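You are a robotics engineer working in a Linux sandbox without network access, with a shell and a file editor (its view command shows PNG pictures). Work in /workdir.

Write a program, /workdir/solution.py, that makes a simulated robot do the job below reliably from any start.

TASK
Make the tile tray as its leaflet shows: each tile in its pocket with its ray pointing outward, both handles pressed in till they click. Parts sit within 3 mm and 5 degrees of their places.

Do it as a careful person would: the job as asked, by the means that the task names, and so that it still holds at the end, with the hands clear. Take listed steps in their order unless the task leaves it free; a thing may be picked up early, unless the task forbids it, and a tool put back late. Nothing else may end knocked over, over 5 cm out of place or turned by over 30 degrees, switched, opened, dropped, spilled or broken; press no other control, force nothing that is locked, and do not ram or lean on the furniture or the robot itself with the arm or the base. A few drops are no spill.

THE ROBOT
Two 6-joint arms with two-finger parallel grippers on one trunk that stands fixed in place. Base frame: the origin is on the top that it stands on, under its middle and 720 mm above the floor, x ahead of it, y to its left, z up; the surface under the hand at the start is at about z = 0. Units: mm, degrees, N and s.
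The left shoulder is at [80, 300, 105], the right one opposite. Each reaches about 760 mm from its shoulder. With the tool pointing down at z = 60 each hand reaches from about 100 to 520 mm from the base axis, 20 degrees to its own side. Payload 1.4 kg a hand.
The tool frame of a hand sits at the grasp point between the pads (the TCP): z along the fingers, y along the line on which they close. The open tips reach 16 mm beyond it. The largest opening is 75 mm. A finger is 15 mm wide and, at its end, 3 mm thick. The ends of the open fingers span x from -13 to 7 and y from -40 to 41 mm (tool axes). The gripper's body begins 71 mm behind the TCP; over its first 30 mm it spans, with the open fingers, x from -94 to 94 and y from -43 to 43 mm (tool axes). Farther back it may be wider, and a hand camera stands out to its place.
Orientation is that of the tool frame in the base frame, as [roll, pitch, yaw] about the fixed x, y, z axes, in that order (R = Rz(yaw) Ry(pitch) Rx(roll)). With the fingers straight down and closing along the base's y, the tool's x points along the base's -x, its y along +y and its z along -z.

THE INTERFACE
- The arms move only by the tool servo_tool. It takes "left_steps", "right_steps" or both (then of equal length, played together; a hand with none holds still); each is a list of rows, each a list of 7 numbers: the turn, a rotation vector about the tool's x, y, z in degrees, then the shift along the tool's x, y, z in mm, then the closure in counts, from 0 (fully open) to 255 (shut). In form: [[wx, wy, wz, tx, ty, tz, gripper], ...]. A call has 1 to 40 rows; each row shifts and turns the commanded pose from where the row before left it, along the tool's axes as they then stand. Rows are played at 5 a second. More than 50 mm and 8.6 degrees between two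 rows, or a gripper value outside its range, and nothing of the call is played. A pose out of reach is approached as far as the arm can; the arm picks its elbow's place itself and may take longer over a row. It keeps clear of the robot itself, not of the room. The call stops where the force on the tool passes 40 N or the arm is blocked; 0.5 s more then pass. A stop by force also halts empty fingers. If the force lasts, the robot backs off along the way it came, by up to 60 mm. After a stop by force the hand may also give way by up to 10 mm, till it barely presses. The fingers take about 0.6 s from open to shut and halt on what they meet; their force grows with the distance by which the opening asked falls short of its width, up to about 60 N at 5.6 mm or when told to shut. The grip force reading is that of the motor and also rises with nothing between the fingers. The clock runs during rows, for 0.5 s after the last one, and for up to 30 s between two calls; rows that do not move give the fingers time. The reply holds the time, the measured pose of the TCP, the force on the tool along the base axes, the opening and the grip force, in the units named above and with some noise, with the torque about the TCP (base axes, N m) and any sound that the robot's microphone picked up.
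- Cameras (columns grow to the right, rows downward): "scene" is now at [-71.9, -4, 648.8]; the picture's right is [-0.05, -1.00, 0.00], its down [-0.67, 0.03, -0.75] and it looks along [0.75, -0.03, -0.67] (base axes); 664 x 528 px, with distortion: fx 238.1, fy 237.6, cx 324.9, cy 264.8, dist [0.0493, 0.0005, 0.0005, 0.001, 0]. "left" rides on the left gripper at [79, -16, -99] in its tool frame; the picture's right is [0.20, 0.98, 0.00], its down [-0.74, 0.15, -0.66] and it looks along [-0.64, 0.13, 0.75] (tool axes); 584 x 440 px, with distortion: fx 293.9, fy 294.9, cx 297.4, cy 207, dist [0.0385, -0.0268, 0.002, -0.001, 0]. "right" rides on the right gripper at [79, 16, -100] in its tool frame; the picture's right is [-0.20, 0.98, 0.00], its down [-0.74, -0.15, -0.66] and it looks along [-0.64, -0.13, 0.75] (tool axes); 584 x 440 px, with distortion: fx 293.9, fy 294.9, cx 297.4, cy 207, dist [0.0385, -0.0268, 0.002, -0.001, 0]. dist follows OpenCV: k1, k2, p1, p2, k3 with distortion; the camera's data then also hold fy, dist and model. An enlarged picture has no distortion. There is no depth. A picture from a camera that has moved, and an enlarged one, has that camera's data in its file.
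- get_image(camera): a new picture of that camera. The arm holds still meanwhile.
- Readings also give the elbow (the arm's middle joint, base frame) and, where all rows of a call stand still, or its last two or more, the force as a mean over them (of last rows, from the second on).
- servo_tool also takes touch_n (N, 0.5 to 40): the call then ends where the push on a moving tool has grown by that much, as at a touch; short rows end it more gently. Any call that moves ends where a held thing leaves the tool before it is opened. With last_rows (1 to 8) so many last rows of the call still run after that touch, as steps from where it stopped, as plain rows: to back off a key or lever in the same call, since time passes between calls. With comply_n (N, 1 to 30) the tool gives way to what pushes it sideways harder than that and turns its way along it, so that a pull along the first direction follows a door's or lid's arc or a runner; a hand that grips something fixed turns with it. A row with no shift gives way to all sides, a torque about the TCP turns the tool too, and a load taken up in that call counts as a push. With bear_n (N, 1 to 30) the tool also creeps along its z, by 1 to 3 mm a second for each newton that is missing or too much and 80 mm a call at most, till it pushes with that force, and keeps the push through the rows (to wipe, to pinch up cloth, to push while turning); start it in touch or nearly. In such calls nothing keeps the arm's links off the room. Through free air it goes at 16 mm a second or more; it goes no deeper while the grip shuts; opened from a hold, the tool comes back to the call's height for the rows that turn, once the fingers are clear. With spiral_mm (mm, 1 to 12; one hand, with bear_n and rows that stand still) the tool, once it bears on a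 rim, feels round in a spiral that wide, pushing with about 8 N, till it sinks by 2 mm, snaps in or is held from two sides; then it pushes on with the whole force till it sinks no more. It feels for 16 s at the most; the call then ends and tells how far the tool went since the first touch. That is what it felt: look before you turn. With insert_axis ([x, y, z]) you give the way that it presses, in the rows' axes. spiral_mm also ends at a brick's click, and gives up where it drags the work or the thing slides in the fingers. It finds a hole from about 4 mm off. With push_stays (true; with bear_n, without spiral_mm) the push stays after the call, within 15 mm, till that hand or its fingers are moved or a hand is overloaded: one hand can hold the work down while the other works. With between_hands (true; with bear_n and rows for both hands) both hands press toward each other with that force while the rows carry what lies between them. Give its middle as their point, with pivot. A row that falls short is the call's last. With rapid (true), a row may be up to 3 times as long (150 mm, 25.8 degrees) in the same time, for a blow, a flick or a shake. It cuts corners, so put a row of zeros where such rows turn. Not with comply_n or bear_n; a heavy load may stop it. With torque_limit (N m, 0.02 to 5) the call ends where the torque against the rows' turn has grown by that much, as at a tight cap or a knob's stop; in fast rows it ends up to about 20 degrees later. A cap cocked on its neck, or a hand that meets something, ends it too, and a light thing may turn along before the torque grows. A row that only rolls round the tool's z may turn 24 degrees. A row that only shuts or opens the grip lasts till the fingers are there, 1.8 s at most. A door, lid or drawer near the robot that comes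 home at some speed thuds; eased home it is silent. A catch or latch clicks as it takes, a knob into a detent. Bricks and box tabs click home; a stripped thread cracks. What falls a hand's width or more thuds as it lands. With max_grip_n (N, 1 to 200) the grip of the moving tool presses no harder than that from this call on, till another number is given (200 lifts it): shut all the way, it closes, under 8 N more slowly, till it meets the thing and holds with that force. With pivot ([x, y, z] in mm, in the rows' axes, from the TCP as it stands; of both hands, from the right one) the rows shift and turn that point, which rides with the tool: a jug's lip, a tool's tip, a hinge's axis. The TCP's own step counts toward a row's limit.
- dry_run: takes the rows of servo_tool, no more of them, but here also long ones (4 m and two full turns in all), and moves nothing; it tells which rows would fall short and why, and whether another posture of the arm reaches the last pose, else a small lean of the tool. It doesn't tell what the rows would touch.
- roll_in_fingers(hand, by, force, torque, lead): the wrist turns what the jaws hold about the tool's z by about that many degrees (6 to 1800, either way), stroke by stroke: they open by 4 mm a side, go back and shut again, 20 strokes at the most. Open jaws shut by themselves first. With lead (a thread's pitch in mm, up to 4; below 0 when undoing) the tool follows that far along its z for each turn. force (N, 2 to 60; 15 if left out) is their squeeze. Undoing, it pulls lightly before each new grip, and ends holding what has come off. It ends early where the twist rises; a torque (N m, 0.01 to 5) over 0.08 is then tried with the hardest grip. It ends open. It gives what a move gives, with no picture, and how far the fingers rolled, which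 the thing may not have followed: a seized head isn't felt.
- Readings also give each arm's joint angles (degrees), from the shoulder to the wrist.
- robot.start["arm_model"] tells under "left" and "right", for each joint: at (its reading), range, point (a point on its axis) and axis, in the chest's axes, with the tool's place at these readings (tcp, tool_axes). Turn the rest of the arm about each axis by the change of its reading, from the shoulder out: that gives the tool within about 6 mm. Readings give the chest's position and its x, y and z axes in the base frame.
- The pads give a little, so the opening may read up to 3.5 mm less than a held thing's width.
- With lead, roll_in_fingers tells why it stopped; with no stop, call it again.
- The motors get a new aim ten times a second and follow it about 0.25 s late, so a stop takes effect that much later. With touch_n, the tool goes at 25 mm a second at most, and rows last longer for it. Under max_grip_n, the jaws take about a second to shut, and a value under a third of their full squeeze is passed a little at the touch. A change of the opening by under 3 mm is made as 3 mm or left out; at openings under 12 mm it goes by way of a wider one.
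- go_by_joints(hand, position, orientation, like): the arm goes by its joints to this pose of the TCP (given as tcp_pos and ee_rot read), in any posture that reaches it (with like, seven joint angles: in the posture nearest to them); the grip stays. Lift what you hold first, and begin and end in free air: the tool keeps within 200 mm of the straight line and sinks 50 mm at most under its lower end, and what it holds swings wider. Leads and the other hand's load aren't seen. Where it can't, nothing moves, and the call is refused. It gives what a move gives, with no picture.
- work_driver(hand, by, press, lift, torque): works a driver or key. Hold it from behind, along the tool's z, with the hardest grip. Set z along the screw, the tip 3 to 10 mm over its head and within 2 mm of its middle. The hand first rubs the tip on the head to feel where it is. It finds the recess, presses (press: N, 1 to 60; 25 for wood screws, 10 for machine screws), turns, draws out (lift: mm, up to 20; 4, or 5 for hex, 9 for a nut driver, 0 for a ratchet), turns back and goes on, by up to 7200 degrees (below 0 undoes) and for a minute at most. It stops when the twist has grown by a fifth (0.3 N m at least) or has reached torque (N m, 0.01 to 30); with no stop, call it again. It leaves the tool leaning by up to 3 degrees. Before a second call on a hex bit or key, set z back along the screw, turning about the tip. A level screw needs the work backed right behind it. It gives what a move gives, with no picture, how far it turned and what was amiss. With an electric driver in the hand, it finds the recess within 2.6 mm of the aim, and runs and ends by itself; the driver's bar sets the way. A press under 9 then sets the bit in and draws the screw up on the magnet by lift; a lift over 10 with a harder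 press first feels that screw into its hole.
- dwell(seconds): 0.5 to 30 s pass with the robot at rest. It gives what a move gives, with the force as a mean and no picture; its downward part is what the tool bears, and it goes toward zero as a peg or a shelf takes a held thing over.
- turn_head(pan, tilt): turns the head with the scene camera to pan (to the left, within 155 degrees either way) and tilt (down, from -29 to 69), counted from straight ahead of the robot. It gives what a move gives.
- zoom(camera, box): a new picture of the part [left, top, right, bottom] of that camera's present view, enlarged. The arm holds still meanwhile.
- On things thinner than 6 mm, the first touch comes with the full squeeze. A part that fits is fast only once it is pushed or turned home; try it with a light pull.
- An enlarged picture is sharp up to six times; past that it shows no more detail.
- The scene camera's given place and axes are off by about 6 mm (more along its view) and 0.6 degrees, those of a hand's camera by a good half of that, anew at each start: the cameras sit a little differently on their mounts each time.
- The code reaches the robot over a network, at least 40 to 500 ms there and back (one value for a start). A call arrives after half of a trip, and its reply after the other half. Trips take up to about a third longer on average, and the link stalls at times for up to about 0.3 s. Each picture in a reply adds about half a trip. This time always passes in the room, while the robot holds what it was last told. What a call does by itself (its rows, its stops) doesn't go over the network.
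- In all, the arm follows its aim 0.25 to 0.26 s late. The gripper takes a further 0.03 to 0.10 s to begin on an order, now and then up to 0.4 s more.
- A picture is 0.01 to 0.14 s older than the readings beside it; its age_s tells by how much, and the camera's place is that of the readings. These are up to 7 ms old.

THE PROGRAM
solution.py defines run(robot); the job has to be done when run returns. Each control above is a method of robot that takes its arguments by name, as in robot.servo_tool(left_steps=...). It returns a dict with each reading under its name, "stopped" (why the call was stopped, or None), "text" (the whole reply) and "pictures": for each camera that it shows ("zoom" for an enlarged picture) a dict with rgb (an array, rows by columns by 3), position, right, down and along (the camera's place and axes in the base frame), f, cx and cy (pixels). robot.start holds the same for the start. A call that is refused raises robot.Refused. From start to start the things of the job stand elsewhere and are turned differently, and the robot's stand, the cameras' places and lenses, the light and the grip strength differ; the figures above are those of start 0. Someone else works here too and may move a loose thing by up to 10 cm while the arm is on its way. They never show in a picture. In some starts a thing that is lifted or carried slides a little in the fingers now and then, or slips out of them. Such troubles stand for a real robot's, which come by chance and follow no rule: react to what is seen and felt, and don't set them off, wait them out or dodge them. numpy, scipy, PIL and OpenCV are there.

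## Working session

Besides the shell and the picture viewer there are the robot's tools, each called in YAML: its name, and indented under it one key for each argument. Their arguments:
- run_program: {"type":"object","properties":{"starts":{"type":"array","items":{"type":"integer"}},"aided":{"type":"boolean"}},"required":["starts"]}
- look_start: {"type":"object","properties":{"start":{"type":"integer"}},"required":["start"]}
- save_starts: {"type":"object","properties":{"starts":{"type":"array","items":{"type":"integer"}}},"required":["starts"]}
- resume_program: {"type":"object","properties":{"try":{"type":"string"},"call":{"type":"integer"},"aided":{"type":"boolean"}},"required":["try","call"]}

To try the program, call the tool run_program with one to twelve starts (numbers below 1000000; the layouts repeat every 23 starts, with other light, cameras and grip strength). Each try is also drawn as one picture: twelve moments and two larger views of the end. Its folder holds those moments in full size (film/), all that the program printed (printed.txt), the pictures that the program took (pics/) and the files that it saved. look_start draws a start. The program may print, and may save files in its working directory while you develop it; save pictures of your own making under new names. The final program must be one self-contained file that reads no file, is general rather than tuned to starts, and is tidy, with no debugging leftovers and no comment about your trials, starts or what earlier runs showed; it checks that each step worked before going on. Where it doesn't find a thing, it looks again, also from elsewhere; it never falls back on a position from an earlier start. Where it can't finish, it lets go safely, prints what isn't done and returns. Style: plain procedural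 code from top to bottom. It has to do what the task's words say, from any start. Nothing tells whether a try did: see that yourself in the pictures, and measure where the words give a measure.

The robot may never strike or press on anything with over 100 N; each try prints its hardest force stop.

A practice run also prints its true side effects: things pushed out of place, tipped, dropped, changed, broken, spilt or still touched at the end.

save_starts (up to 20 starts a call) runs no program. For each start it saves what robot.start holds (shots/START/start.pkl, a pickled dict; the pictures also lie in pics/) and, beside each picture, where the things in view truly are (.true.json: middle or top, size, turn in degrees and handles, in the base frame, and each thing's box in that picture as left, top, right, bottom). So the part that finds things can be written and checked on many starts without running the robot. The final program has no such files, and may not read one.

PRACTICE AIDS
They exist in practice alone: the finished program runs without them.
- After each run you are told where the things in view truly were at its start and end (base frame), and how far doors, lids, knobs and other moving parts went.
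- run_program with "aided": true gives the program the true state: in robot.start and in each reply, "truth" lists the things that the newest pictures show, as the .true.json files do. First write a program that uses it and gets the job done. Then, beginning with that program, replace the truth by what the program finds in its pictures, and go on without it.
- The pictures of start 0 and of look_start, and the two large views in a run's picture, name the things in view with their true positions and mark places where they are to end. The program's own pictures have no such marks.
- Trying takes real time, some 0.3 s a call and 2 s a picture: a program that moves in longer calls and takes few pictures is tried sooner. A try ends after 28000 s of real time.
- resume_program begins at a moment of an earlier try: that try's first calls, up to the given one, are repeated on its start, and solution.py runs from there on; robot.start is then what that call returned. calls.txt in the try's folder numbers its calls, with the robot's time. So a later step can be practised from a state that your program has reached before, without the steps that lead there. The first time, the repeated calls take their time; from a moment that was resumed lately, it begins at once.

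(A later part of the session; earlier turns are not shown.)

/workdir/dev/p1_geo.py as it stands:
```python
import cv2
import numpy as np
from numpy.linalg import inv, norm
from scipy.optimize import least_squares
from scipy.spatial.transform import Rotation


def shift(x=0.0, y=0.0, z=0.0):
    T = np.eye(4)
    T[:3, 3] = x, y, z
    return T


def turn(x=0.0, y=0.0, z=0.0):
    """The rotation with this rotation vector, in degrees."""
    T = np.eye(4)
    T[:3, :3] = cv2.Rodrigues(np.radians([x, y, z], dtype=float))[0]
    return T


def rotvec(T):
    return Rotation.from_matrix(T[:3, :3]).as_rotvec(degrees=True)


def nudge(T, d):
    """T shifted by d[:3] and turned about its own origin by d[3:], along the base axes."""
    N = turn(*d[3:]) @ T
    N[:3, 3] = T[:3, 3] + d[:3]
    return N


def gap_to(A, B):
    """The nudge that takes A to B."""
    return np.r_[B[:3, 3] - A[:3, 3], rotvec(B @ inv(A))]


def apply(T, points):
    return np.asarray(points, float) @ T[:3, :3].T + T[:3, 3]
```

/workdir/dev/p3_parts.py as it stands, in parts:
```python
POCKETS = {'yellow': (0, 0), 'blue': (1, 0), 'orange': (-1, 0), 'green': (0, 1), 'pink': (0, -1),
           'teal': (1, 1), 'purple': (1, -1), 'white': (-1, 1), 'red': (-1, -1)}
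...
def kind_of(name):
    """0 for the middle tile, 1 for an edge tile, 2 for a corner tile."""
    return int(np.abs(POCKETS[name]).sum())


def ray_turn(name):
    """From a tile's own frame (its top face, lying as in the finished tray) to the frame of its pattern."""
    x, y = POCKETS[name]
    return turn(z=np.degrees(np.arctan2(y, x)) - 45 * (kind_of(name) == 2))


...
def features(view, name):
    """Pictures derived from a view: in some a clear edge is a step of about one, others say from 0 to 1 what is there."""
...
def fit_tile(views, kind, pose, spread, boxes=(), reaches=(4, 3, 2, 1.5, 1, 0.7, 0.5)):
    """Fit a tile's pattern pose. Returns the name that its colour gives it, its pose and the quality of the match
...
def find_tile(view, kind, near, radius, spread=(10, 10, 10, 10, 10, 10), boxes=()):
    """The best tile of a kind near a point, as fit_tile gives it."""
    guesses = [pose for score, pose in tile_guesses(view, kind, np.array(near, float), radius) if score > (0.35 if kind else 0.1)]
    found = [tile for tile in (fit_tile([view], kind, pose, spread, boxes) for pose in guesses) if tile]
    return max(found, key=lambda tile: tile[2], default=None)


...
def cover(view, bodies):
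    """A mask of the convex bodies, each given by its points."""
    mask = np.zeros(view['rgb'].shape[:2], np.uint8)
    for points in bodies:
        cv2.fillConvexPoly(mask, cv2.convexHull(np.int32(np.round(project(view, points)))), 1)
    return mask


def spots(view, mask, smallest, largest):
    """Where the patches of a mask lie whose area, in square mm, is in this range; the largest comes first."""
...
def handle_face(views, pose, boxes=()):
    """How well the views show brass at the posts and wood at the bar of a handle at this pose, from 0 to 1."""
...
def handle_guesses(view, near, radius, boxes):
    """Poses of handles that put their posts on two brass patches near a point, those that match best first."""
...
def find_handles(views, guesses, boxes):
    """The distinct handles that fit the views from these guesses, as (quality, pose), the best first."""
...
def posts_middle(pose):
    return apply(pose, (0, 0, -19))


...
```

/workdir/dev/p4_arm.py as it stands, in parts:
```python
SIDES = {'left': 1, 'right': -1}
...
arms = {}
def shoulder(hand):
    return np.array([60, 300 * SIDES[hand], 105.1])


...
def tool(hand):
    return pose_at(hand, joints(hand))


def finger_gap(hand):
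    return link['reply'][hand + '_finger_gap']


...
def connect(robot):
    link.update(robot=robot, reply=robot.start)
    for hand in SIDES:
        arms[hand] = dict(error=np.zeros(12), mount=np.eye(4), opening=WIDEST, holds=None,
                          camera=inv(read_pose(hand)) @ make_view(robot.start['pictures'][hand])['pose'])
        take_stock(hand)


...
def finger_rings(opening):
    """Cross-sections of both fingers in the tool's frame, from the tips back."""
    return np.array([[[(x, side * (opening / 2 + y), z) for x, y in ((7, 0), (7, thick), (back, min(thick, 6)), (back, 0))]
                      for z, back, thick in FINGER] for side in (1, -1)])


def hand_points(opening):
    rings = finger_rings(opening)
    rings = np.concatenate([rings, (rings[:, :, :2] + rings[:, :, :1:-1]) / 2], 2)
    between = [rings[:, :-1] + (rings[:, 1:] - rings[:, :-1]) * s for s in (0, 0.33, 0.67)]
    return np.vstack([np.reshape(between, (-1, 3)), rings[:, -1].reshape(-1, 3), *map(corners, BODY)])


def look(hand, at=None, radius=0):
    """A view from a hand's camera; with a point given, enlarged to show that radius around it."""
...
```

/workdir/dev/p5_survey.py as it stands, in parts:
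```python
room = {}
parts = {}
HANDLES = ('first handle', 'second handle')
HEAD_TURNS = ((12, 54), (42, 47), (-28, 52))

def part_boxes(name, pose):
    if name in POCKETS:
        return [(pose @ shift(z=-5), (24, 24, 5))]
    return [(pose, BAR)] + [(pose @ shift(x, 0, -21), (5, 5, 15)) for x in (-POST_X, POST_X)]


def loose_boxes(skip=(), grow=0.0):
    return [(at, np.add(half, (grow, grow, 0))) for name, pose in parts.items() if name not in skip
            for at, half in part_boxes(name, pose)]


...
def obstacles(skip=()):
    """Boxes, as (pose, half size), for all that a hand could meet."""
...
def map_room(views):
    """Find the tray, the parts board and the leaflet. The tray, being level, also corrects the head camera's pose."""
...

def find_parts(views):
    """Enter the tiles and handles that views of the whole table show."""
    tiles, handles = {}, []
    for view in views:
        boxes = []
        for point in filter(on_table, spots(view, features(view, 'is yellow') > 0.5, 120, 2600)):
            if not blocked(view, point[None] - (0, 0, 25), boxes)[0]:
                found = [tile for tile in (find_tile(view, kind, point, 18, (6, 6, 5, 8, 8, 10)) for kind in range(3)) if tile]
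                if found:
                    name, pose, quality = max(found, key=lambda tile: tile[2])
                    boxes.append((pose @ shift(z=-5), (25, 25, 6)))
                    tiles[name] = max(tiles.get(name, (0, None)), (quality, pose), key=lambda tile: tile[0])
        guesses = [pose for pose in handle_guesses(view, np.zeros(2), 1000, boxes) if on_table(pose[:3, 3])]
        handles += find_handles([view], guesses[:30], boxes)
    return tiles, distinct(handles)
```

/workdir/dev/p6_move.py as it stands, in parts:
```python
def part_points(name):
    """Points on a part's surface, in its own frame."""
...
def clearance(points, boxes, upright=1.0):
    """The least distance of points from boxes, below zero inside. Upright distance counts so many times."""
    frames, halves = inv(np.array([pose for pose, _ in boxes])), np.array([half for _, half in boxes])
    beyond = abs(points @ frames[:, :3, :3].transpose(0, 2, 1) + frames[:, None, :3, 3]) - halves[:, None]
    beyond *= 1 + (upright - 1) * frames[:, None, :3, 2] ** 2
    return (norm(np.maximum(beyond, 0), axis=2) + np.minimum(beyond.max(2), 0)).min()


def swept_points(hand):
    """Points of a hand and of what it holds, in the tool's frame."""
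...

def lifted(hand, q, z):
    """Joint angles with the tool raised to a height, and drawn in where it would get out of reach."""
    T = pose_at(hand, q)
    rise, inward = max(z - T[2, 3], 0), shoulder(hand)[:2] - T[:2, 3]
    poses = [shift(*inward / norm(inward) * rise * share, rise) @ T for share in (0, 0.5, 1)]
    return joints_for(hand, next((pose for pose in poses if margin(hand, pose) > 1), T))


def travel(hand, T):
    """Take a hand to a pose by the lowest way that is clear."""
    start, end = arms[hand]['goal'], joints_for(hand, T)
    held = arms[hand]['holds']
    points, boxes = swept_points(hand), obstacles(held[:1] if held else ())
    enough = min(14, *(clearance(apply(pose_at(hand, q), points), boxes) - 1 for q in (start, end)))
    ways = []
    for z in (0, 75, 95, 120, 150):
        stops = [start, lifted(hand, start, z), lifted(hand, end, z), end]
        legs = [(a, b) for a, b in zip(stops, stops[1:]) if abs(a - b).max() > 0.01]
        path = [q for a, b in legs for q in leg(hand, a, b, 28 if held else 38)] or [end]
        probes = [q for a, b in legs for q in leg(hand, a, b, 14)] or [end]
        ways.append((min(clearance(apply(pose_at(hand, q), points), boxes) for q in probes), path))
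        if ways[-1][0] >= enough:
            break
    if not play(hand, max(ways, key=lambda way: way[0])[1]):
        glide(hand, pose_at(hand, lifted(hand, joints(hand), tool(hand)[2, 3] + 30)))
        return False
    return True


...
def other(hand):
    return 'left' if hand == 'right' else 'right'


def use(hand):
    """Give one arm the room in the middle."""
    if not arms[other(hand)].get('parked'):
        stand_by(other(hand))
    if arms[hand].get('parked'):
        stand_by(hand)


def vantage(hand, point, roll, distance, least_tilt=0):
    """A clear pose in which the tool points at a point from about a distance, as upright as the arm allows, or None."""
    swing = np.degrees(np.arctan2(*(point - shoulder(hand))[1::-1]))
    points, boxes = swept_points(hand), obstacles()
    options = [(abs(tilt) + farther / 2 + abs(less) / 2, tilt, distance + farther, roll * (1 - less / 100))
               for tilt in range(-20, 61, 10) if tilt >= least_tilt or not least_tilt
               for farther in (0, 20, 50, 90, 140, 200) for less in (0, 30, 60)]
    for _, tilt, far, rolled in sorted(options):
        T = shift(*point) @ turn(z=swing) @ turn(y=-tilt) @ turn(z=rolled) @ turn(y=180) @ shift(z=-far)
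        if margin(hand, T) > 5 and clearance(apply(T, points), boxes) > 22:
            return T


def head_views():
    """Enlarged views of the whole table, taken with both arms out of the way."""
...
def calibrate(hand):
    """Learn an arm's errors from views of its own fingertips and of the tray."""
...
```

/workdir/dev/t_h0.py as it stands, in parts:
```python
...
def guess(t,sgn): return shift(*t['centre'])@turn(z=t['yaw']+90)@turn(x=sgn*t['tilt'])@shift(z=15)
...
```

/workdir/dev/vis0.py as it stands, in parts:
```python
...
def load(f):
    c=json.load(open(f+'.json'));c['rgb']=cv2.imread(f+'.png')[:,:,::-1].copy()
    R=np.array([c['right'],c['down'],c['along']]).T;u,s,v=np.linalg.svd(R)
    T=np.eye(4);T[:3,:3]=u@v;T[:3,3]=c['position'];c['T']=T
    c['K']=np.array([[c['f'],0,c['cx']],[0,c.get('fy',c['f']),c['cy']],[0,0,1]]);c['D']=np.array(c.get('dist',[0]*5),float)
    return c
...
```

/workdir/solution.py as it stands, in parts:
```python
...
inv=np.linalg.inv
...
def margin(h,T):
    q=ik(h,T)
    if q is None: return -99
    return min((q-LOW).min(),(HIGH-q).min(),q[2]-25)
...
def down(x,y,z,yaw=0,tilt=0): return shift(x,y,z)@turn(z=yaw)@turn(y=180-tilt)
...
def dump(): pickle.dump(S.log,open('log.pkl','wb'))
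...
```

```bash
cd /workdir; cat > dev/dbg.py <<'E'


# ---------------------------------------------------------------- dev only
import pickle, time, traceback, copy
np.set_printoptions(precision=1, suppress=True, linewidth=200)
LOG, TRUTH, CLOCK = [], {}, [0.0, 0]


def note_truth(reply):
    things = reply.get('truth') or []
    if isinstance(things, dict):
        things = things.get('things', [])
    for t in things:
        if 'handle' in t['name']:
            old = [h for h in TRUTH.get('handles', []) if h.get('call') == CLOCK[1] or norm(np.subtract(h['centre'], t['centre'])) > 25]
            TRUTH['handles'] = (old + [dict(t, call=CLOCK[1])])[-4:]
        else:
            TRUTH[t['name']] = dict(t, call=CLOCK[1])


class Spy:
    def __init__(self, robot):
        self.robot, self.start, self.Refused = robot, robot.start, robot.Refused
        note_truth(robot.start)

    def __getattr__(self, name):
        def call(**kw):
            reply = getattr(self.robot, name)(**kw)
            CLOCK[1] += 1
            CLOCK[0] = reply.get('time', CLOCK[0])
            note_truth(reply)
            LOG.append(dict(n=CLOCK[1], call=name, kw=kw, reply={k: v for k, v in reply.items() if k != 'pictures'}))
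            if reply.get('stopped'):
                dbg('STOPPED', reply['stopped'])
            text = reply.get('text', '')
            for line in text.splitlines():
                if any(w in line.lower() for w in ('sound', 'microphone', 'heard', 'fell short', 'falls short', 'short of')):
                    dbg('TEXT', line[:200])
            return reply
        return call


def dbg(*a):
    print(f'[{CLOCK[1]} {CLOCK[0]:.0f}s]', *a)


def yaw_of(T):
    return np.degrees(np.arctan2(T[1, 0], T[0, 0]))


def tilt_of(T):
    return np.degrees(np.arccos(np.clip(T[2, 2], -1, 1)))


def vs_truth(name, pose):
    """estimate - truth: dx dy dz dyaw dtilt"""
    if name in POCKETS:
        t = TRUTH.get(name + ' tile')
        if not t:
            return None
        return np.r_[apply(pose, (0, 0, -5)) - t['centre'], (yaw_of(pose) - t['yaw'] - 90 + 180) % 360 - 180, tilt_of(pose) - t['tilt']]
    c = apply(pose, (0, 0, -15))
    t = min(TRUTH.get('handles', []), key=lambda t: norm(c - t['centre']) + 0.02 * (CLOCK[1] - t['call']), default=None)
    if t:
        return np.r_[c - t['centre'], (yaw_of(pose) - t['yaw'] - 90 + 90) % 180 - 90, tilt_of(pose) - t['tilt']]


def keep(view, **extra):
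    v = {k: view[k] for k in ('pose', 'dist', 'f', 'c', 'hand', 'joints', 'gap', 'camera') if k in view}
    v['jpg'] = cv2.imencode('.jpg', view['rgb'].astype(np.uint8)[:, :, ::-1], [1, 97])[1]
    v['hid'] = cv2.imencode('.png', view['hidden'])[1]
    LOG.append(dict(n=CLOCK[1], view=v, truth=copy.deepcopy(TRUTH), state=state(), **extra))


def state():
    return copy.deepcopy(dict(arms=arms, room=room, parts=parts))


def spy_on(name, after=None, before=None):
    inner = globals()[name]

    def outer(*a, **kw):
        if before:
            before(*a, **kw)
        result = inner(*a, **kw)
        if after:
            after(result, *a, **kw)
        return result
    globals()[name] = outer


spy_on('look', lambda view, *a, **kw: keep(view))
spy_on('head_views', lambda views: [keep(v) for v in views])
_run = run


def run(robot):
    t0 = time.process_time()
    try:
        _run(Spy(robot))
    except Exception:
        traceback.print_exc()
        print(traceback.format_exc()[-1200:])
    dbg('end; cpu', round(time.process_time() - t0))
    LOG.append(dict(n=CLOCK[1], state=state(), truth=TRUTH))
    pickle.dump(LOG, open('log.pkl', 'wb'))
E
cat > dev/x1.py <<'E'


def run(robot):
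    connect(robot)
    views = head_views()
    map_room(views)
    tiles, handles = find_parts(views)
    for name, (q, pose) in tiles.items():
        parts[name] = pose
    for name, (q, pose) in zip(HANDLES, handles):
        parts[name] = pose
    dbg('tray', room['tray'][:3, 3] - np.add(TRUTH['tray frame']['centre'], (0, 0, 7)), yaw_of(room['tray']), len(tiles), len(handles))
    for hand in SIDES:
        calibrate(hand)
        dbg(hand, arms[hand]['error'], arms[hand]['seat'][:3, 3])
    for name in parts:
        hand = 'left' if parts[name][1, 3] > -60 else 'right'
        use(hand)
        pose = vantage(hand, parts[name][:3, 3], 0, 60)
        travel(hand, pose)
        view = look(hand, parts[name][:3, 3], 75)
        if name in POCKETS:
            got = find_tile(view, kind_of(name), parts[name][:3, 3], 25)
            dbg(name, hand, vs_truth(name, parts[name]), got and (got[0], vs_truth(name, got[1]), round(got[2], 2)))
        else:
            got = find_handles([view], handle_guesses(view, parts[name][:3, 3], 30, [])[:6], [])
            dbg(name, hand, vs_truth(name, parts[name]), [(round(q, 2), vs_truth(name, p)) for q, p in got])
E
cat > dev/build.sh <<'E'
#!/bin/bash
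# build.sh [extra files...]  -> solution.py
cd /workdir/dev
cat p1_geo.py p2_see.py p3_parts.py p4_arm.py p5_survey.py p6_move.py $(ls p7_*.py p8_*.py p9_*.py 2>/dev/null) "$@" > /workdir/solution.py
python3 -m py_compile /workdir/solution.py && wc -l /workdir/solution.py
E
chmod +x dev/build.sh; dev/build.sh x1.py dbg.py
```

```text
1070 /workdir/solution.py
```

run_program:
  starts: [0,4]
  aided: true

```text
start 0: the program ran to its end; ended at 116 s after 63 calls; force stops 0; side effects: none; picture: runs/012_start0/film.png
truly, at the start (base frame, mm): teal tile middle [320.0, 428.0, 15.0], turned -151.0 degrees; blue tile middle [395.0, 450.0, 15.0], turned 15.0 degrees; purple tile middle [323.0, -307.0, 15.0], turned -133.0 degrees; green tile middle [295.0, -401.0, 15.0], turned 147.0 degrees; yellow tile middle [502.0, 333.0, 15.0], turned -9.0 degrees; pink tile middle [258.0, -225.0, 15.0], turned 65.0 degrees; white tile middle [499.0, 455.0, 15.0], turned -101.0 degrees; orange tile middle [464.0, -260.0, 15.0], turned 5.0 degrees; red tile middle [403.0, 365.0, 15.0], turned -117.0 degrees; tray handle middle [450.0, 109.0, 23.0], turned 178.0 degrees; tray handle middle [395.0, -163.0, 21.0], turned 96.0 degrees; tile work board middle [355.0, 245.0, 11.0], turned -90.0 degrees; tile parts board middle [375.0, -340.0, 5.0], turned -90.0 degrees; tray frame middle [310.0, 147.0, 17.0], turned -90.0 degrees; tile tray leaflet middle [644.0, -14.0, 133.0], turned -91.0 degrees
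truly, at the end (base frame, mm): teal tile middle [320.0, 428.0, 15.0], turned -151.0 degrees; blue tile middle [395.0, 450.0, 15.0], turned 15.0 degrees; purple tile middle [323.0, -307.0, 15.0], turned -133.0 degrees; yellow tile middle [502.0, 333.0, 15.0], turned -9.0 degrees; pink tile middle [258.0, -225.0, 15.0], turned 65.0 degrees; white tile middle [499.0, 455.0, 15.0], turned -101.0 degrees; orange tile middle [464.0, -260.0, 15.0], turned 5.0 degrees; red tile middle [403.0, 365.0, 15.0], turned -117.0 degrees; tray handle middle [450.0, 109.0, 23.0], turned 178.0 degrees; tray handle middle [395.0, -163.0, 21.0], turned 96.0 degrees; tile work board middle [355.0, 245.0, 11.0], turned -90.0 degrees; tile parts board middle [375.0, -340.0, 5.0], turned -90.0 degrees; tray frame middle [310.0, 147.0, 17.0], turned -90.0 degrees; tile tray leaflet middle [644.0, -14.0, 133.0], turned -91.0 degrees
[8 18s] tray [-2. -5.  0.] -0.03962812885404503 9 2
[25 57s] left [-0.2 -0.3  3.5  0.2  0.4  0.8 13.8 -3.4 12.7 -0.   0.  -0.2] [1.3 2.3 1.2]
[39 81s] right [ -1.   -0.7   0.1  -2.8   3.3   0.5 -19.   -5.8  -0.5   0.2  -0.   -0. ] [ 0.  -2.2  0.9]
[42 88s] yellow left [ 1.9 -3.2 -2.9  0.3  0.4] ('yellow', array([ 0.2, -5.9, -0.7,  0.5,  1. ]), np.float64(1.83))
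[44 90s] red left [ 0.7 -3.2 -2.8 -1.   2. ] ('red', array([-3.9, -3.4, -0. , -0.5,  3.6]), np.float64(1.91))
[46 92s] white left [ 1.9 -5.7 -0.   0.3  1.4] ('white', array([-0.8, -2.7,  1.8,  0.6,  1.9]), np.float64(1.85))
[48 94s] blue left [ 1.4 -6.1  0.4  0.   0.7] ('blue', array([-3.4, -3. ,  0.9,  0.3,  2.8]), np.float64(1.71))
[50 96s] teal left [ 2.9 -4.2 -2.2  0.9  0.8] ('teal', array([-4.6, -3.7,  0.4,  0.4,  0.8]), np.float64(1.81))
[52 99s] green right [-4.4 -3.5 -1.8 -0.6  0.6] ('green', array([-10.2,  -1.3,  -1.1,  -0.5,   0.7]), np.float64(1.81))
[54 102s] orange right [-4.5 -2.3 -0.5 -0.7  1.5] ('orange', array([-6.5, -3.3, -0.1,  0.2,  0.8]), np.float64(1.8))
[56 104s] pink right [-6.  -1.6  1.  -0.4  0.7] ('pink', array([-8.5, -5.3, -1.1, -0. ,  0.4]), np.float64(1.92))
[58 107s] purple right [-1.8 -4.2 -5.  -0.5  1. ] ('purple', array([-7.7, -3.8, -2.7, -1. ,  3.1]), np.float64(1.89))
[60 110s] first handle left [ 2.5 -5.5 -1.1  0.  26.8] [(np.float64(1.92), array([ 1.2, -8.1,  0. , -1. ,  6.6]))]
[63 116s] second handle right [ 1.4 -4.2 -8.9  0.1 -1.8] [(np.float64(1.61), array([-7. , -4.9,  3.1, -0.1, -0.8]))]
[63 116s] end; cpu 9

start 4: the program ran to its end; ended at 124 s after 61 calls; force stops 0; side effects: none; picture: runs/012_start4/film.png
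truly, at the start (base frame, mm): teal tile middle [224.0, 582.0, 12.0], turned 5.0 degrees; blue tile middle [384.0, 579.0, 13.0], turned -154.0 degrees; purple tile middle [463.0, -233.0, 15.0], turned -171.0 degrees; green tile middle [284.0, -245.0, 15.0], turned 143.0 degrees; yellow tile middle [516.0, 513.0, 13.0], turned -104.0 degrees; pink tile middle [390.0, -160.0, 15.0], turned 60.0 degrees; white tile middle [365.0, 445.0, 15.0], turned 3.0 degrees; orange tile middle [461.0, -153.0, 15.0], turned 82.0 degrees; red tile middle [276.0, 430.0, 15.0], turned -18.0 degrees; tray handle middle [452.0, 191.0, 23.0], turned -125.0 degrees; tray handle middle [399.0, 26.0, 6.0], turned -148.0 degrees; tile parts board middle [343.0, -253.0, 5.0], turned -100.0 degrees; tile work board middle [355.0, 345.0, 11.0], turned -90.0 degrees; tray frame middle [310.0, 247.0, 17.0], turned -90.0 degrees; order tray middle [430.0, 980.0, 195.0], turned -90.0 degrees
truly, at the end (base frame, mm): teal tile middle [224.0, 582.0, 12.0], turned 5.0 degrees; blue tile middle [384.0, 579.0, 13.0], turned -154.0 degrees; purple tile middle [463.0, -233.0, 15.0], turned -171.0 degrees; green tile middle [284.0, -245.0, 15.0], turned 143.0 degrees; pink tile middle [390.0, -160.0, 15.0], turned 60.0 degrees; white tile middle [365.0, 445.0, 15.0], turned 3.0 degrees; orange tile middle [461.0, -153.0, 15.0], turned 82.0 degrees; red tile middle [276.0, 430.0, 15.0], turned -18.0 degrees; tray handle middle [452.0, 191.0, 23.0], turned -125.0 degrees; tray handle middle [399.0, 26.0, 6.0], turned -148.0 degrees; tile parts board middle [343.0, -253.0, 5.0], turned -100.0 degrees; tray frame middle [310.0, 247.0, 17.0], turned -90.0 degrees; tile work board middle [355.0, 345.0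, 11.0], turned -90.0 degrees; tile tray leaflet middle [647.0, 97.0, 133.0], turned -90.0 degrees
[8 18s] tray [  2. -13.   0.] -0.04560195877414813 8 2
[25 59s] left [  0.2   0.    0.2  -2.9  -0.5  -0.4 -10.3 -13.    4.    0.3   0.4  -0.2] [-2.3 -0.4  7.3]
[39 86s] right [-0.5 -0.2  0.3 -1.1 -0.4  2.6 -9.8 -6.7 -2.7  0.  -0.2 -0.2] [ 4.1 -4.  -0.4]
[42 94s] white left [  7.8 -10.9   0.2   0.2   1.3] ('white', array([  0.2, -11.1,   0.5,   0.6,   2.8]), np.float64(1.9))
[44 97s] red left [11.2 -7.4 -5.6  0.3  0.6] ('red', array([  0.3, -11.5,  -0.4,   0.7,   3.5]), np.float64(1.84))
[46 100s] teal left [ 8.1 -9.6 -0.9  0.6  0.3] ('teal', array([ -0.4, -10.8,   0.4,   1. ,  -0.6]), np.float64(1.8))
[48 103s] blue left [  8.2 -10.6  -0.3   2.   -0.5] ('blue', array([  2.7, -12.1,   0.7,   2.3,  -1.4]), np.float64(1.88))
[50 105s] green right [ -3.9 -12.9  -3.8  -0.3   1.4] ('green', array([ -2.8, -13. , -12. ,  -1. ,   7.3]), np.float64(1.65))
[52 108s] orange right [ -4.9 -12.1  -0.7  -0.4   0.9] ('orange', array([ -4.3, -13.4,  -5.7,   0.2,   0.3]), np.float64(1.74))
[54 111s] pink right [ -6.5 -11.6   0.9   0.5   0.7] ('pink', array([ -6.2, -14. ,  -3.4,   1. ,   0.4]), np.float64(1.89))
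[56 113s] purple right [ -3.4 -12.7  -2.8   0.4   0.3] ('purple', array([ -5.9, -14.6,  -5.3,   0.2,   1.6]), np.float64(1.9))
[59 121s] first handle left [ -6.3 -14.2   8.6   1.1  -4.2] [(np.float64(1.94), array([  1.6, -14.5,   0.4,  -0.7,   0.7]))]
[61 123s] second handle left [ 10.6 -11.9  -8.8 -88.9   3.3] [(np.float64(1.89), array([  1.4, -12.3,   1.4, -89.5,  -0.3]))]
[61 123s] end; cpu 8
```

```bash
cd /workdir
python3 - <<'E'
import re
p='/workdir/dev/p1_geo.py'
s=open(p).read()
s+='''

def yaw_of(T):
    return np.degrees(np.arctan2(T[1, 0], T[0, 0]))


def tilt_of(T):
    return np.degrees(np.arccos(np.clip(T[2, 2], -1, 1)))
'''
open(p,'w').write(s)
p='/workdir/dev/dbg.py'
s=open(p).read()
s=s.replace('''def yaw_of(T):
    return np.degrees(np.arctan2(T[1, 0], T[0, 0]))


def tilt_of(T):
    return np.degrees(np.arccos(np.clip(T[2, 2], -1, 1)))


''','')
open(p,'w').write(s)

p='/workdir/dev/p5_survey.py'
s=open(p).read()
s=s.replace("parts = {}\n","parts = {}\nplaced = set()\n")
s=s.replace('''def find_parts(views):
    """Enter the tiles and handles that views of the whole table show."""
    tiles, handles = {}, []
    for view in views:
        boxes = []
''','''def find_parts(views, known=()):
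    """The tiles, by name, and the handles that views show apart from the known boxes, each as (quality, pose)."""
    tiles, handles = {}, []
    for view in views:
        boxes = list(known)
''')
s=s.replace("spots(view, features(view, 'is yellow') > 0.5, 120, 2600)","spots(view, yellow, 120, 2600)")
s=s.replace("""        boxes = list(known)
""","""        boxes = list(known)
        yellow = (features(view, 'is yellow') > 0.5) & (cover(view, map(corners, boxes)) + view['hidden'] == 0)
""")
open(p,'w').write(s)

p='/workdir/dev/p6_move.py'
s=open(p).read()
s=s.replace('''    held = arms[hand]['holds']
    points, boxes = swept_points(hand), obstacles(held[:1] if held else ())
''','''    held = arms[hand]['holds']
    points, boxes = swept_points(hand), obstacles() + hand_boxes(other(hand))
''')
s=s.replace('''def lifted(hand, q, z):''','''def held_boxes(hand, grow=0.0):
    if not arms[hand]['holds']:
        return []
    name, in_hand = arms[hand]['holds']
    return [(at, np.add(half, grow)) for at, half in part_boxes(name, tool(hand) @ in_hand)]


def hand_boxes(hand):
    """Boxes around a hand, its fingers and what it holds."""
    wide = finger_gap(hand) / 2
    fingers = [(shift(-3, 0, 3), (13, wide + 7, 13)), (shift(-25, 0, -25), (32, wide + 20, 15)),
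               (shift(-40, 0, -55), (47, wide + 30, 15))]
    return [(tool(hand) @ at, half) for at, half in (*BODY, *fingers)] + held_boxes(hand)


def lifted(hand, q, z):''')
s=s.replace("    points, boxes = swept_points(hand), obstacles()\n    options","    points, boxes = swept_points(hand), obstacles() + hand_boxes(other(hand))\n    options")
open(p,'w').write(s)
E
cat > dev/p7_find.py <<'E'


def symmetries(name):
    """The turns that leave a part looking the same."""
    return [turn(z=angle) for angle in range(0, 360, 180 if name in HANDLES else 360 if kind_of(name) else 90)]


def turned_like(name, pose, like):
    return min((pose @ same for same in symmetries(name)), key=lambda pose: norm(gap_to(pose, like)[3:]))


def over_tray(pose):
    return (abs(apply(inv(room['tray']), pose[:3, 3])[:2]) < (91, 114)).all()


def grounded(name, pose):
    """A part's pose set down on what lies under it, which takes out small errors in height."""
    points, boxes = apply(pose, part_points(name)), obstacles([name])
    resting_at = [dz for dz in np.arange(-8, 8, 0.5) if clearance(points + (0, 0, dz), boxes) > -0.3]
    return shift(z=resting_at[0]) @ pose if resting_at and not over_tray(pose) else pose


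def enter_parts(views, known=(), least=0.0):
    """Put the parts that views show on the map, if they match that well. Returns their names."""
    tiles, handles = find_parts(views, known)
    found = {name: pose for name, (quality, pose) in tiles.items() if quality > least}
    held = [arm['holds'][0] for arm in arms.values() if arm['holds']]
    for quality, pose in handles:
        free = [name for name in HANDLES if name not in found and name not in held]
        if free and quality > least:
            apart = {name: norm(posts_middle(pose) - posts_middle(parts[name])) for name in free if name in parts}
            found[min(free, key=lambda name: apart.get(name, 30) + 1000 * (name in placed and apart[name] > 30))] = pose
    for name, pose in found.items():
        if name not in held and not (name in placed and norm(pose[:2, 3] - parts[name][:2, 3]) < 20):
            placed.discard(name)
            parts[name] = grounded(name, pose)
    return list(found)


def survey():
    """Map the parts anew with the head camera."""
    views = head_views()
    if 'tray' not in room:
        map_room(views)
    for name in set(parts) - placed:
        del parts[name]
    enter_parts(views)


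def glance(hand, point, radius=130):
    """Bring the map up to date around a point. Returns the names of the parts seen there."""
    known = held_boxes(hand, 3) + loose_boxes(set(parts) - placed, 2)
    return enter_parts([look(hand, point, radius)], known, 1.4)


def nearer_hand(point):
    return 'left' if point[1] > -30 else 'right'


def look_from_above(point, distance, roll=0, hand=None):
    """Point a hand at a place. Returns which hand it is, or None if it cannot get there."""
    hand = hand or nearer_hand(point)
    use(hand)
    pose = vantage(hand, point, roll, distance)
    return hand if pose is not None and travel(hand, pose) else None


def search(name, near=None):
    """Look for a part: around a point, then with the head, then all over the table with the hands."""
    parts.pop(name, None)
    placed.discard(name)
    if near is not None:
        hand = look_from_above(near, 150)
        if hand and name in glance(hand, near, 400):
            return
    survey()
    for y in (560, 380, 200, 20, -160, -340, -480):
        for x in (240, 440):
            if name not in parts:
                hand = look_from_above(np.array([x, y, 10.0]), 130)
                if hand:
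                    glance(hand, np.array([x, y, 10.0]), 400)


def see_tile(view, name, guess):
    """The pose of a tile that a view shows near a guess, or None. One that seems about level is taken as level."""
    found = find_tile(view, kind_of(name), guess[:3, 3], 20, boxes=loose_boxes([name]))
    if found and found[0] == name:
        if tilt_of(found[1]) < 5 and not over_tray(guess):
            level = shift(*found[1][:3, 3]) @ turn(z=yaw_of(found[1])) @ ray_turn(name)
            found = fit_tile([view], kind_of(name), level, (3, 3, 3, 0.3, 0.3, 3), (), (1.5, 1, 0.7, 0.5)) or found
        return turned_like(name, found[1], guess)


def see_handle(views, name, guess):
    """The pose of a handle that views show near a guess, or None."""
    boxes = loose_boxes([name])
    guesses = [guess] + [pose for view in views[-2:] for pose in handle_guesses(view, guess[:3, 3], 25, boxes)[:5]]
    for _, pose in find_handles(views, guesses, boxes):
        if norm(posts_middle(pose) - posts_middle(guess)) < 35 and handle_face(views[-1:], pose, boxes) > 0.35:
            return turned_like(name, pose, guess)


def examine(hand, name, views):
    """Add a close view of a part to some earlier ones and put it on the map. Returns its pose as seen, or None."""
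    if name in POCKETS:
        views.append(look(hand, parts[name][:3, 3], 55))
        seen = see_tile(views[-1], name, parts[name])
    else:
        views.append(look(hand, posts_middle(parts[name]), 75))
        seen = see_handle([view for view in views if view['hand'] == hand], name, parts[name])
    if seen is not None:
        parts[name] = grounded(name, seen)
    return seen


def inspect(name, views, hand=None):
    """Look closely at a part and its neighbours; a handle takes two views. Returns whether it is still there."""
    seen = None
    for roll in (0,) if name in POCKETS else (-45, 45):
        hand = look_from_above(parts[name][:3, 3], 60, roll, hand)
        if hand is None:
            return False
        if not views:
            glance(hand, parts[name][:3, 3])
        seen = examine(hand, name, views)
    return seen is not None
E
cat > dev/p8_grasp.py <<'E'


def tip_grasps(frame, depth, alongs, tilts, cost=0.0):
    """Grasps, as (cost, tool pose), from above a frame: closing along its y, tilted about that line and set off along
    its x, with the fingertips reaching so deep below it."""
    grasps = []
    for along in alongs:
        for tilt in tilts:
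            T = shift(along) @ turn(y=180 - tilt) @ shift(-1.5, 0, -16)
            grasps.append((cost + (tilt / 12) ** 2 + abs(along - alongs[0]) / 8,
                           frame @ shift(z=-depth - apply(T, finger_rings(0))[..., 2].min()) @ T))
    return sorted(grasps, key=lambda grasp: grasp[0])


def tile_grasps(alongs, tilts):
    return [grasp for k in range(4) for grasp in tip_grasps(turn(z=90 * k), 6.5, alongs, tilts)]


STEEP, ANY_TILT = (0, 10, -10, 20, -20), (0, 10, -10, 20, -20, 30, -30, 40, 50)
TO_POCKET = tile_grasps((0, 8, -8), STEEP)
TILE_ASIDE = tile_grasps((0, 8, -8, 15, -15), ANY_TILT)
TO_HAND_OVER = tip_grasps(turn(x=90), 3.5, (15,), (0, 10, -10))
TO_HOLES = tip_grasps(np.eye(4), 5.5, (-8, 0, -18), STEEP)
HANDLE_ASIDE = [grasp for side in (0, 180) for grasp in
                tip_grasps(turn(x=90) @ turn(z=side), 3.5, (0, -12, 12), ANY_TILT)
                + [g for x in (-POST_X, POST_X) for g in
                   tip_grasps(shift(x, 0, -19) @ turn(x=90) @ turn(z=90 + side), 3, (-2,), ANY_TILT, 4)]]
HANDLE_OVER = tip_grasps(turn(x=180), 3.5, (0,), ANY_TILT, 1) + tip_grasps(np.eye(4), 4, (0, -15, 15), ANY_TILT, 1)
HAND_OVER = shift(340, -30, 100) @ turn(-48, -20, 0)
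TAKE_OVER = tip_grasps(np.eye(4), 5.5, (-20,), (0,))[0][1]
failures = []


def homes(name):
    """The poses in the tray's frame at which a part may end; a handle goes to the free side."""
    if name in POCKETS:
        return [shift(*np.multiply(POCKETS[name], PITCH), TILE_PROUD)]
    sides = [shift(0, y, 27) for y in (98, -98)]
    taken = [parts[handle][:3, 3] for handle in placed & set(HANDLES) - {name}]
    return [side for side in sides if all(norm((room['tray'] @ side)[:3, 3] - point) > 60 for point in taken)]


def above(T, height):
    """A tool pose raised by so much, square to the line on which the fingers close."""
    up = np.array([0, 0, 1.0]) - T[2, 1] * T[:3, 1]
    return shift(*up / norm(up) * height) @ T


def reach_cost(hand, T):
    least = min(margin(hand, T), margin(hand, above(T, 30)) + 3)
    return max(16 - least, 0) ** 2 / 50 if least > 4 else np.inf


def take_cost(name, T):
    """How tight it is for the open hand at a pose, and the best opening."""
    openings = (70, 60, 54) if name in POCKETS else (40, 28, 20)
    boxes = obstacles([name])
    clear = [min(clearance(apply(at, hand_points(opening)), boxes, 2.5) for at in (T, above(T, 12))) for opening in openings]
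    return min((max(6 - room_left, 0) ** 2 / 3 + 1.5 * k ** 2 if room_left > -4 else np.inf, opening)
               for k, (room_left, opening) in enumerate(zip(clear, openings)))


def leave_cost(hand, name, T):
    """What it costs to bring a hand with a part to a pose; a finger between two tiles counts extra."""
    cost = reach_cost(hand, T)
    if cost < np.inf:
        points, boxes = hand_points(50 if name in POCKETS else 20), obstacles([name])
        if clearance(apply(T, points[points[:, 2] < 0]), boxes) < 5:
            return np.inf
        cost += 2 * (clearance(apply(T, [(1.5, y, 13) for y in (-31, 31)]), loose_boxes([name]) or boxes[:1]) < 1)
    return cost


def cheapest(hand, name, pose, grasps, goals, limit):
    """The best plan under a cost limit for one hand to take a part from a pose to one of the goals (cost, pose)."""
    best = None
    for start in (pose @ same for same in symmetries(name)):
        for cost, grasp in grasps:
            T = start @ grasp
            if cost >= limit or T[2, 2] > -0.5 or abs(T[2, 1]) > 0.72:
                continue
            cost += reach_cost(hand, T) + sum(5 for was in failures if (abs(gap_to(was, T)) < (25, 25, 25, 35, 35, 35)).all())
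            tight, opening = take_cost(name, T) if cost < limit else (np.inf, 0)
            for extra, goal in goals:
                if cost + tight + extra < limit:
                    total = cost + tight + extra + leave_cost(hand, name, goal @ grasp)
                    if total < limit:
                        best, limit = dict(cost=total, hand=hand, start=start, grasp=grasp, opening=opening, goal=goal), total
    return best


def direct_plan(name, pose, limit):
    """The best plan under a cost limit that gets a part from a pose to the tray without setting it down."""
    goals = [(0, room['tray'] @ home) for home in homes(name)]
    plan = cheapest('left', name, pose, TO_POCKET if name in POCKETS else TO_HOLES, goals, limit)
    if plan or name in POCKETS:
        return plan and dict(plan, purpose='fit')
    plan = cheapest('right', name, pose, TO_HAND_OVER, [(0, HAND_OVER)], limit)
    return plan and dict(plan, purpose='hand over')


def free_spot(name):
    """A free place on the table that both hands reach."""
    radius, boxes = 52 if name in POCKETS else 72, obstacles([name])[1:]
    spots_ = [np.array([x, y, 0.0]) for x in range(220, 400, 15) for y in range(-135, 136, 15)]
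    return min(spots_, key=lambda spot: 5 * max(radius - clearance(spot[None] + (0, 0, 5), boxes), 0)
               + max(norm(spot - shoulder(hand)) for hand in SIDES))


def aside_goals(name, spot):
    """Poses, with their costs, in which to leave a part at a spot so that it can go to the tray from there."""
    lying = shift(z=10) if name in POCKETS else shift(0, -12, 6) @ turn(x=90)
    goals = []
    for yaw in range(0, 360, 20):
        pose = shift(*spot) @ turn(z=yaw) @ lying
        onward = direct_plan(name, pose, 4)
        goals.append((onward['cost'] if onward else 12, pose))
    return sorted(goals, key=lambda goal: goal[0])


def make_plan(name):
    """How to move a part on: straight to the tray if that goes well, else by way of a free spot. None if no hand gets at it."""
    best = direct_plan(name, parts[name], 40)
    if best is None or best['cost'] > 7:
        goals = aside_goals(name, free_spot(name))
        ways = [(TILE_ASIDE if name in POCKETS else HANDLE_ASIDE, goals)]
        if name in HANDLES:
            ways.append((HANDLE_OVER, [(cost, shift(z=lift) @ goal @ turn(x=roll))
                                       for cost, goal in goals for lift, roll in ((9, 40), (22, -40))]))
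        for hand in SIDES:
            for grasps, goals in ways:
                plan = cheapest(hand, name, parts[name], grasps, goals, best['cost'] - 6 if best else 60)
                best = dict(plan, purpose='set aside', cost=plan['cost'] + 6) if plan else best
    return best
E
cat > dev/t_plan.py <<'E'
import time,pickle,sys,glob,json
for f in ('p1_geo','p2_see','p3_parts','p4_arm','p5_survey','p6_move','p7_find','p8_grasp'): exec(open(f'/workdir/dev/{f}.py').read())
np.set_printoptions(precision=1,suppress=True,linewidth=200)
for run in sys.argv[1:]:
    L=pickle.load(open(f'/workdir/runs/{run}/log.pkl','rb'))
    st=L[-1]['state'];arms.update(st['arms']);room.clear();room.update(st['room']);parts.clear();parts.update(st['parts'])
    for n in list(parts): parts[n]=grounded(n,parts[n])
    for n in parts:
        t=time.time();p=make_plan(n)
        print(run,n,parts[n][:3,3],round(yaw_of(parts[n])),round(tilt_of(parts[n])),p and (p['hand'],p['purpose'],round(p['cost'],1),p['opening'],p['grasp'][:3,3],round(180-tilt_of(p['start']@p['grasp'])),p['goal'][:3,3],round(yaw_of(p['goal']))),round(time.time()-t,1),'s')
E
python3 dev/t_plan.py 012_start0 012_start4
```

```text
012_start0 yellow [503.9 329.7  10.1] 81 0 ('left', 'set aside', np.float64(21.7), 60, array([ -0. , -16.5,   9.5]), 0, array([220., -45.,  10.]), 0) 1.9 s
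012_start0 red [403.5 361.8  20.7] -28 2 ('left', 'fit', np.float64(0.0), 70, array([1.5, 0. , 9.5]), 2, array([255. ,  89. ,  29.4]), 0) 0.0 s
012_start0 white [500.8 449.2  20.5] -11 1 ('left', 'fit', np.float64(0.5), 70, array([0. , 1.5, 9.5]), 1, array([255. , 195. ,  29.4]), 0) 0.0 s
012_start0 blue [396.4 443.9  20.4] 105 1 ('left', 'fit', np.float64(0.0), 70, array([1.5, 0. , 9.5]), 1, array([361. , 142. ,  29.4]), 0) 0.0 s
012_start0 teal [323.  423.8  20.3] -60 1 ('left', 'fit', np.float64(0.0), 70, array([1.5, 0. , 9.5]), 1, array([361. , 195. ,  29.4]), 0) 0.0 s
012_start0 green [ 290.6 -404.5   20.2] -124 1 ('right', 'set aside', np.float64(6.0), 70, array([1.5, 0. , 9.5]), 1, array([220., -45.,  10.]), 0) 0.2 s
012_start0 orange [ 459.5 -262.2   20.5] 94 1 ('right', 'set aside', np.float64(6.0), 70, array([-1.5,  0. ,  9.5]), 1, array([220., -45.,  10.]), -160) 0.4 s
012_start0 pink [ 252.  -226.6   20. ] 155 1 ('right', 'set aside', np.float64(6.0), 70, array([-1.5,  0. ,  9.5]), 1, array([220., -45.,  10.]), -160) 0.5 s
012_start0 purple [ 321.1 -311.2   20.5] -43 1 ('right', 'set aside', np.float64(6.0), 70, array([1.5, 0. , 9.5]), 1, array([220., -45.,  10.]), 0) 0.5 s
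012_start0 first handle [442.4 104.   16.7] -92 138 None 0.1 s
012_start0 second handle [ 396.9 -167.3   -2.9] 6 178 None 0.1 s
012_start4 white [372.7 434.   20.7] 93 1 ('left', 'fit', np.float64(0.0), 70, array([1.5, 0. , 9.5]), 1, array([259. , 287. ,  29.4]), 0) 0.0 s
012_start4 red [287.2 422.5  20.4] 72 1 ('left', 'fit', np.float64(0.0), 70, array([1.5, 0. , 9.5]), 1, array([259. , 181. ,  29.4]), 0) 0.0 s
012_start4 teal [232.1 573.8  16.9] 96 16 ('left', 'fit', np.float64(0.7), 70, array([-1.3,  0. , 10.5]), 7, array([365. , 287. ,  29.4]), 0) 0.0 s
012_start4 blue [392.2 569.7  17.6] -62 15 ('left', 'fit', np.float64(2.9), 70, array([-0. , -4.1, 10.9]), 18, array([365. , 234. ,  29.4]), 0) 0.0 s
012_start4 green [ 279.9 -257.9   20.7] -127 1 ('right', 'set aside', np.float64(6.0), 70, array([0. , 1.5, 9.5]), 1, array([220.,   0.,  10.]), 0) 0.2 s
012_start4 orange [ 456.  -165.1   20.3] 172 1 ('right', 'set aside', np.float64(6.7), 70, array([ 1.3, -0. , 10.5]), 11, array([220.,   0.,  10.]), 140) 0.3 s
012_start4 pink [ 383.5 -171.6   20.4] 150 1 ('right', 'set aside', np.float64(6.0), 70, array([-1.5,  0. ,  9.5]), 1, array([220.,   0.,  10.]), -160) 0.2 s
012_start4 purple [ 459.6 -245.7   20.2] -81 0 ('right', 'set aside', np.float64(6.0), 70, array([1.5, 0. , 9.5]), 0, array([220.,   0.,  10.]), 0) 0.2 s
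012_start4 first handle [405.2  19.9   8.2] -57 86 ('right', 'hand over', np.float64(0.0), 40, array([ 16.5, -12.5,   0. ]), 5, array([340., -30., 100.]), 8) 0.0 s
012_start4 second handle [450.3 187.6  13.3] -124 93 None 0.2 s
```

```bash
cd /workdir; python3 - <<'E'
p='/workdir/dev/p7_find.py'
s=open(p).read()
s=s.replace('''    resting_at = [dz for dz in np.arange(-8, 8, 0.5) if clearance(points + (0, 0, dz), boxes) > -0.3]
    return shift(z=resting_at[0]) @ pose if resting_at and not over_tray(pose) else pose
''','''    touch = next((dz for dz in np.arange(8, -9, -0.5) if clearance(points + (0, 0, dz), boxes) < 0.2), 8)
    return pose if touch == 8 or over_tray(pose) else shift(z=touch) @ pose
''')
open(p,'w').write(s)
E
python3 dev/t_plan.py 012_start0 012_start4 | grep -E "yellow|handle"
```

```text
012_start0 yellow [503.9 329.7  20.1] 81 0 ('left', 'fit', np.float64(0.0), 70, array([1.5, 0. , 9.5]), 0, array([308. , 142. ,  29.4]), 0) 0.0 s
012_start0 first handle [442.4 104.   16.7] -92 138 None 0.1 s
012_start0 second handle [ 396.9 -167.3   -2.9] 6 178 None 0.1 s
012_start4 first handle [405.2  19.9   8.2] -57 86 ('right', 'hand over', np.float64(0.0), 40, array([ 16.5, -12.5,   0. ]), 5, array([340., -30., 100.]), 8) 0.0 s
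012_start4 second handle [450.3 187.6  13.3] -124 93 None 0.2 s
```

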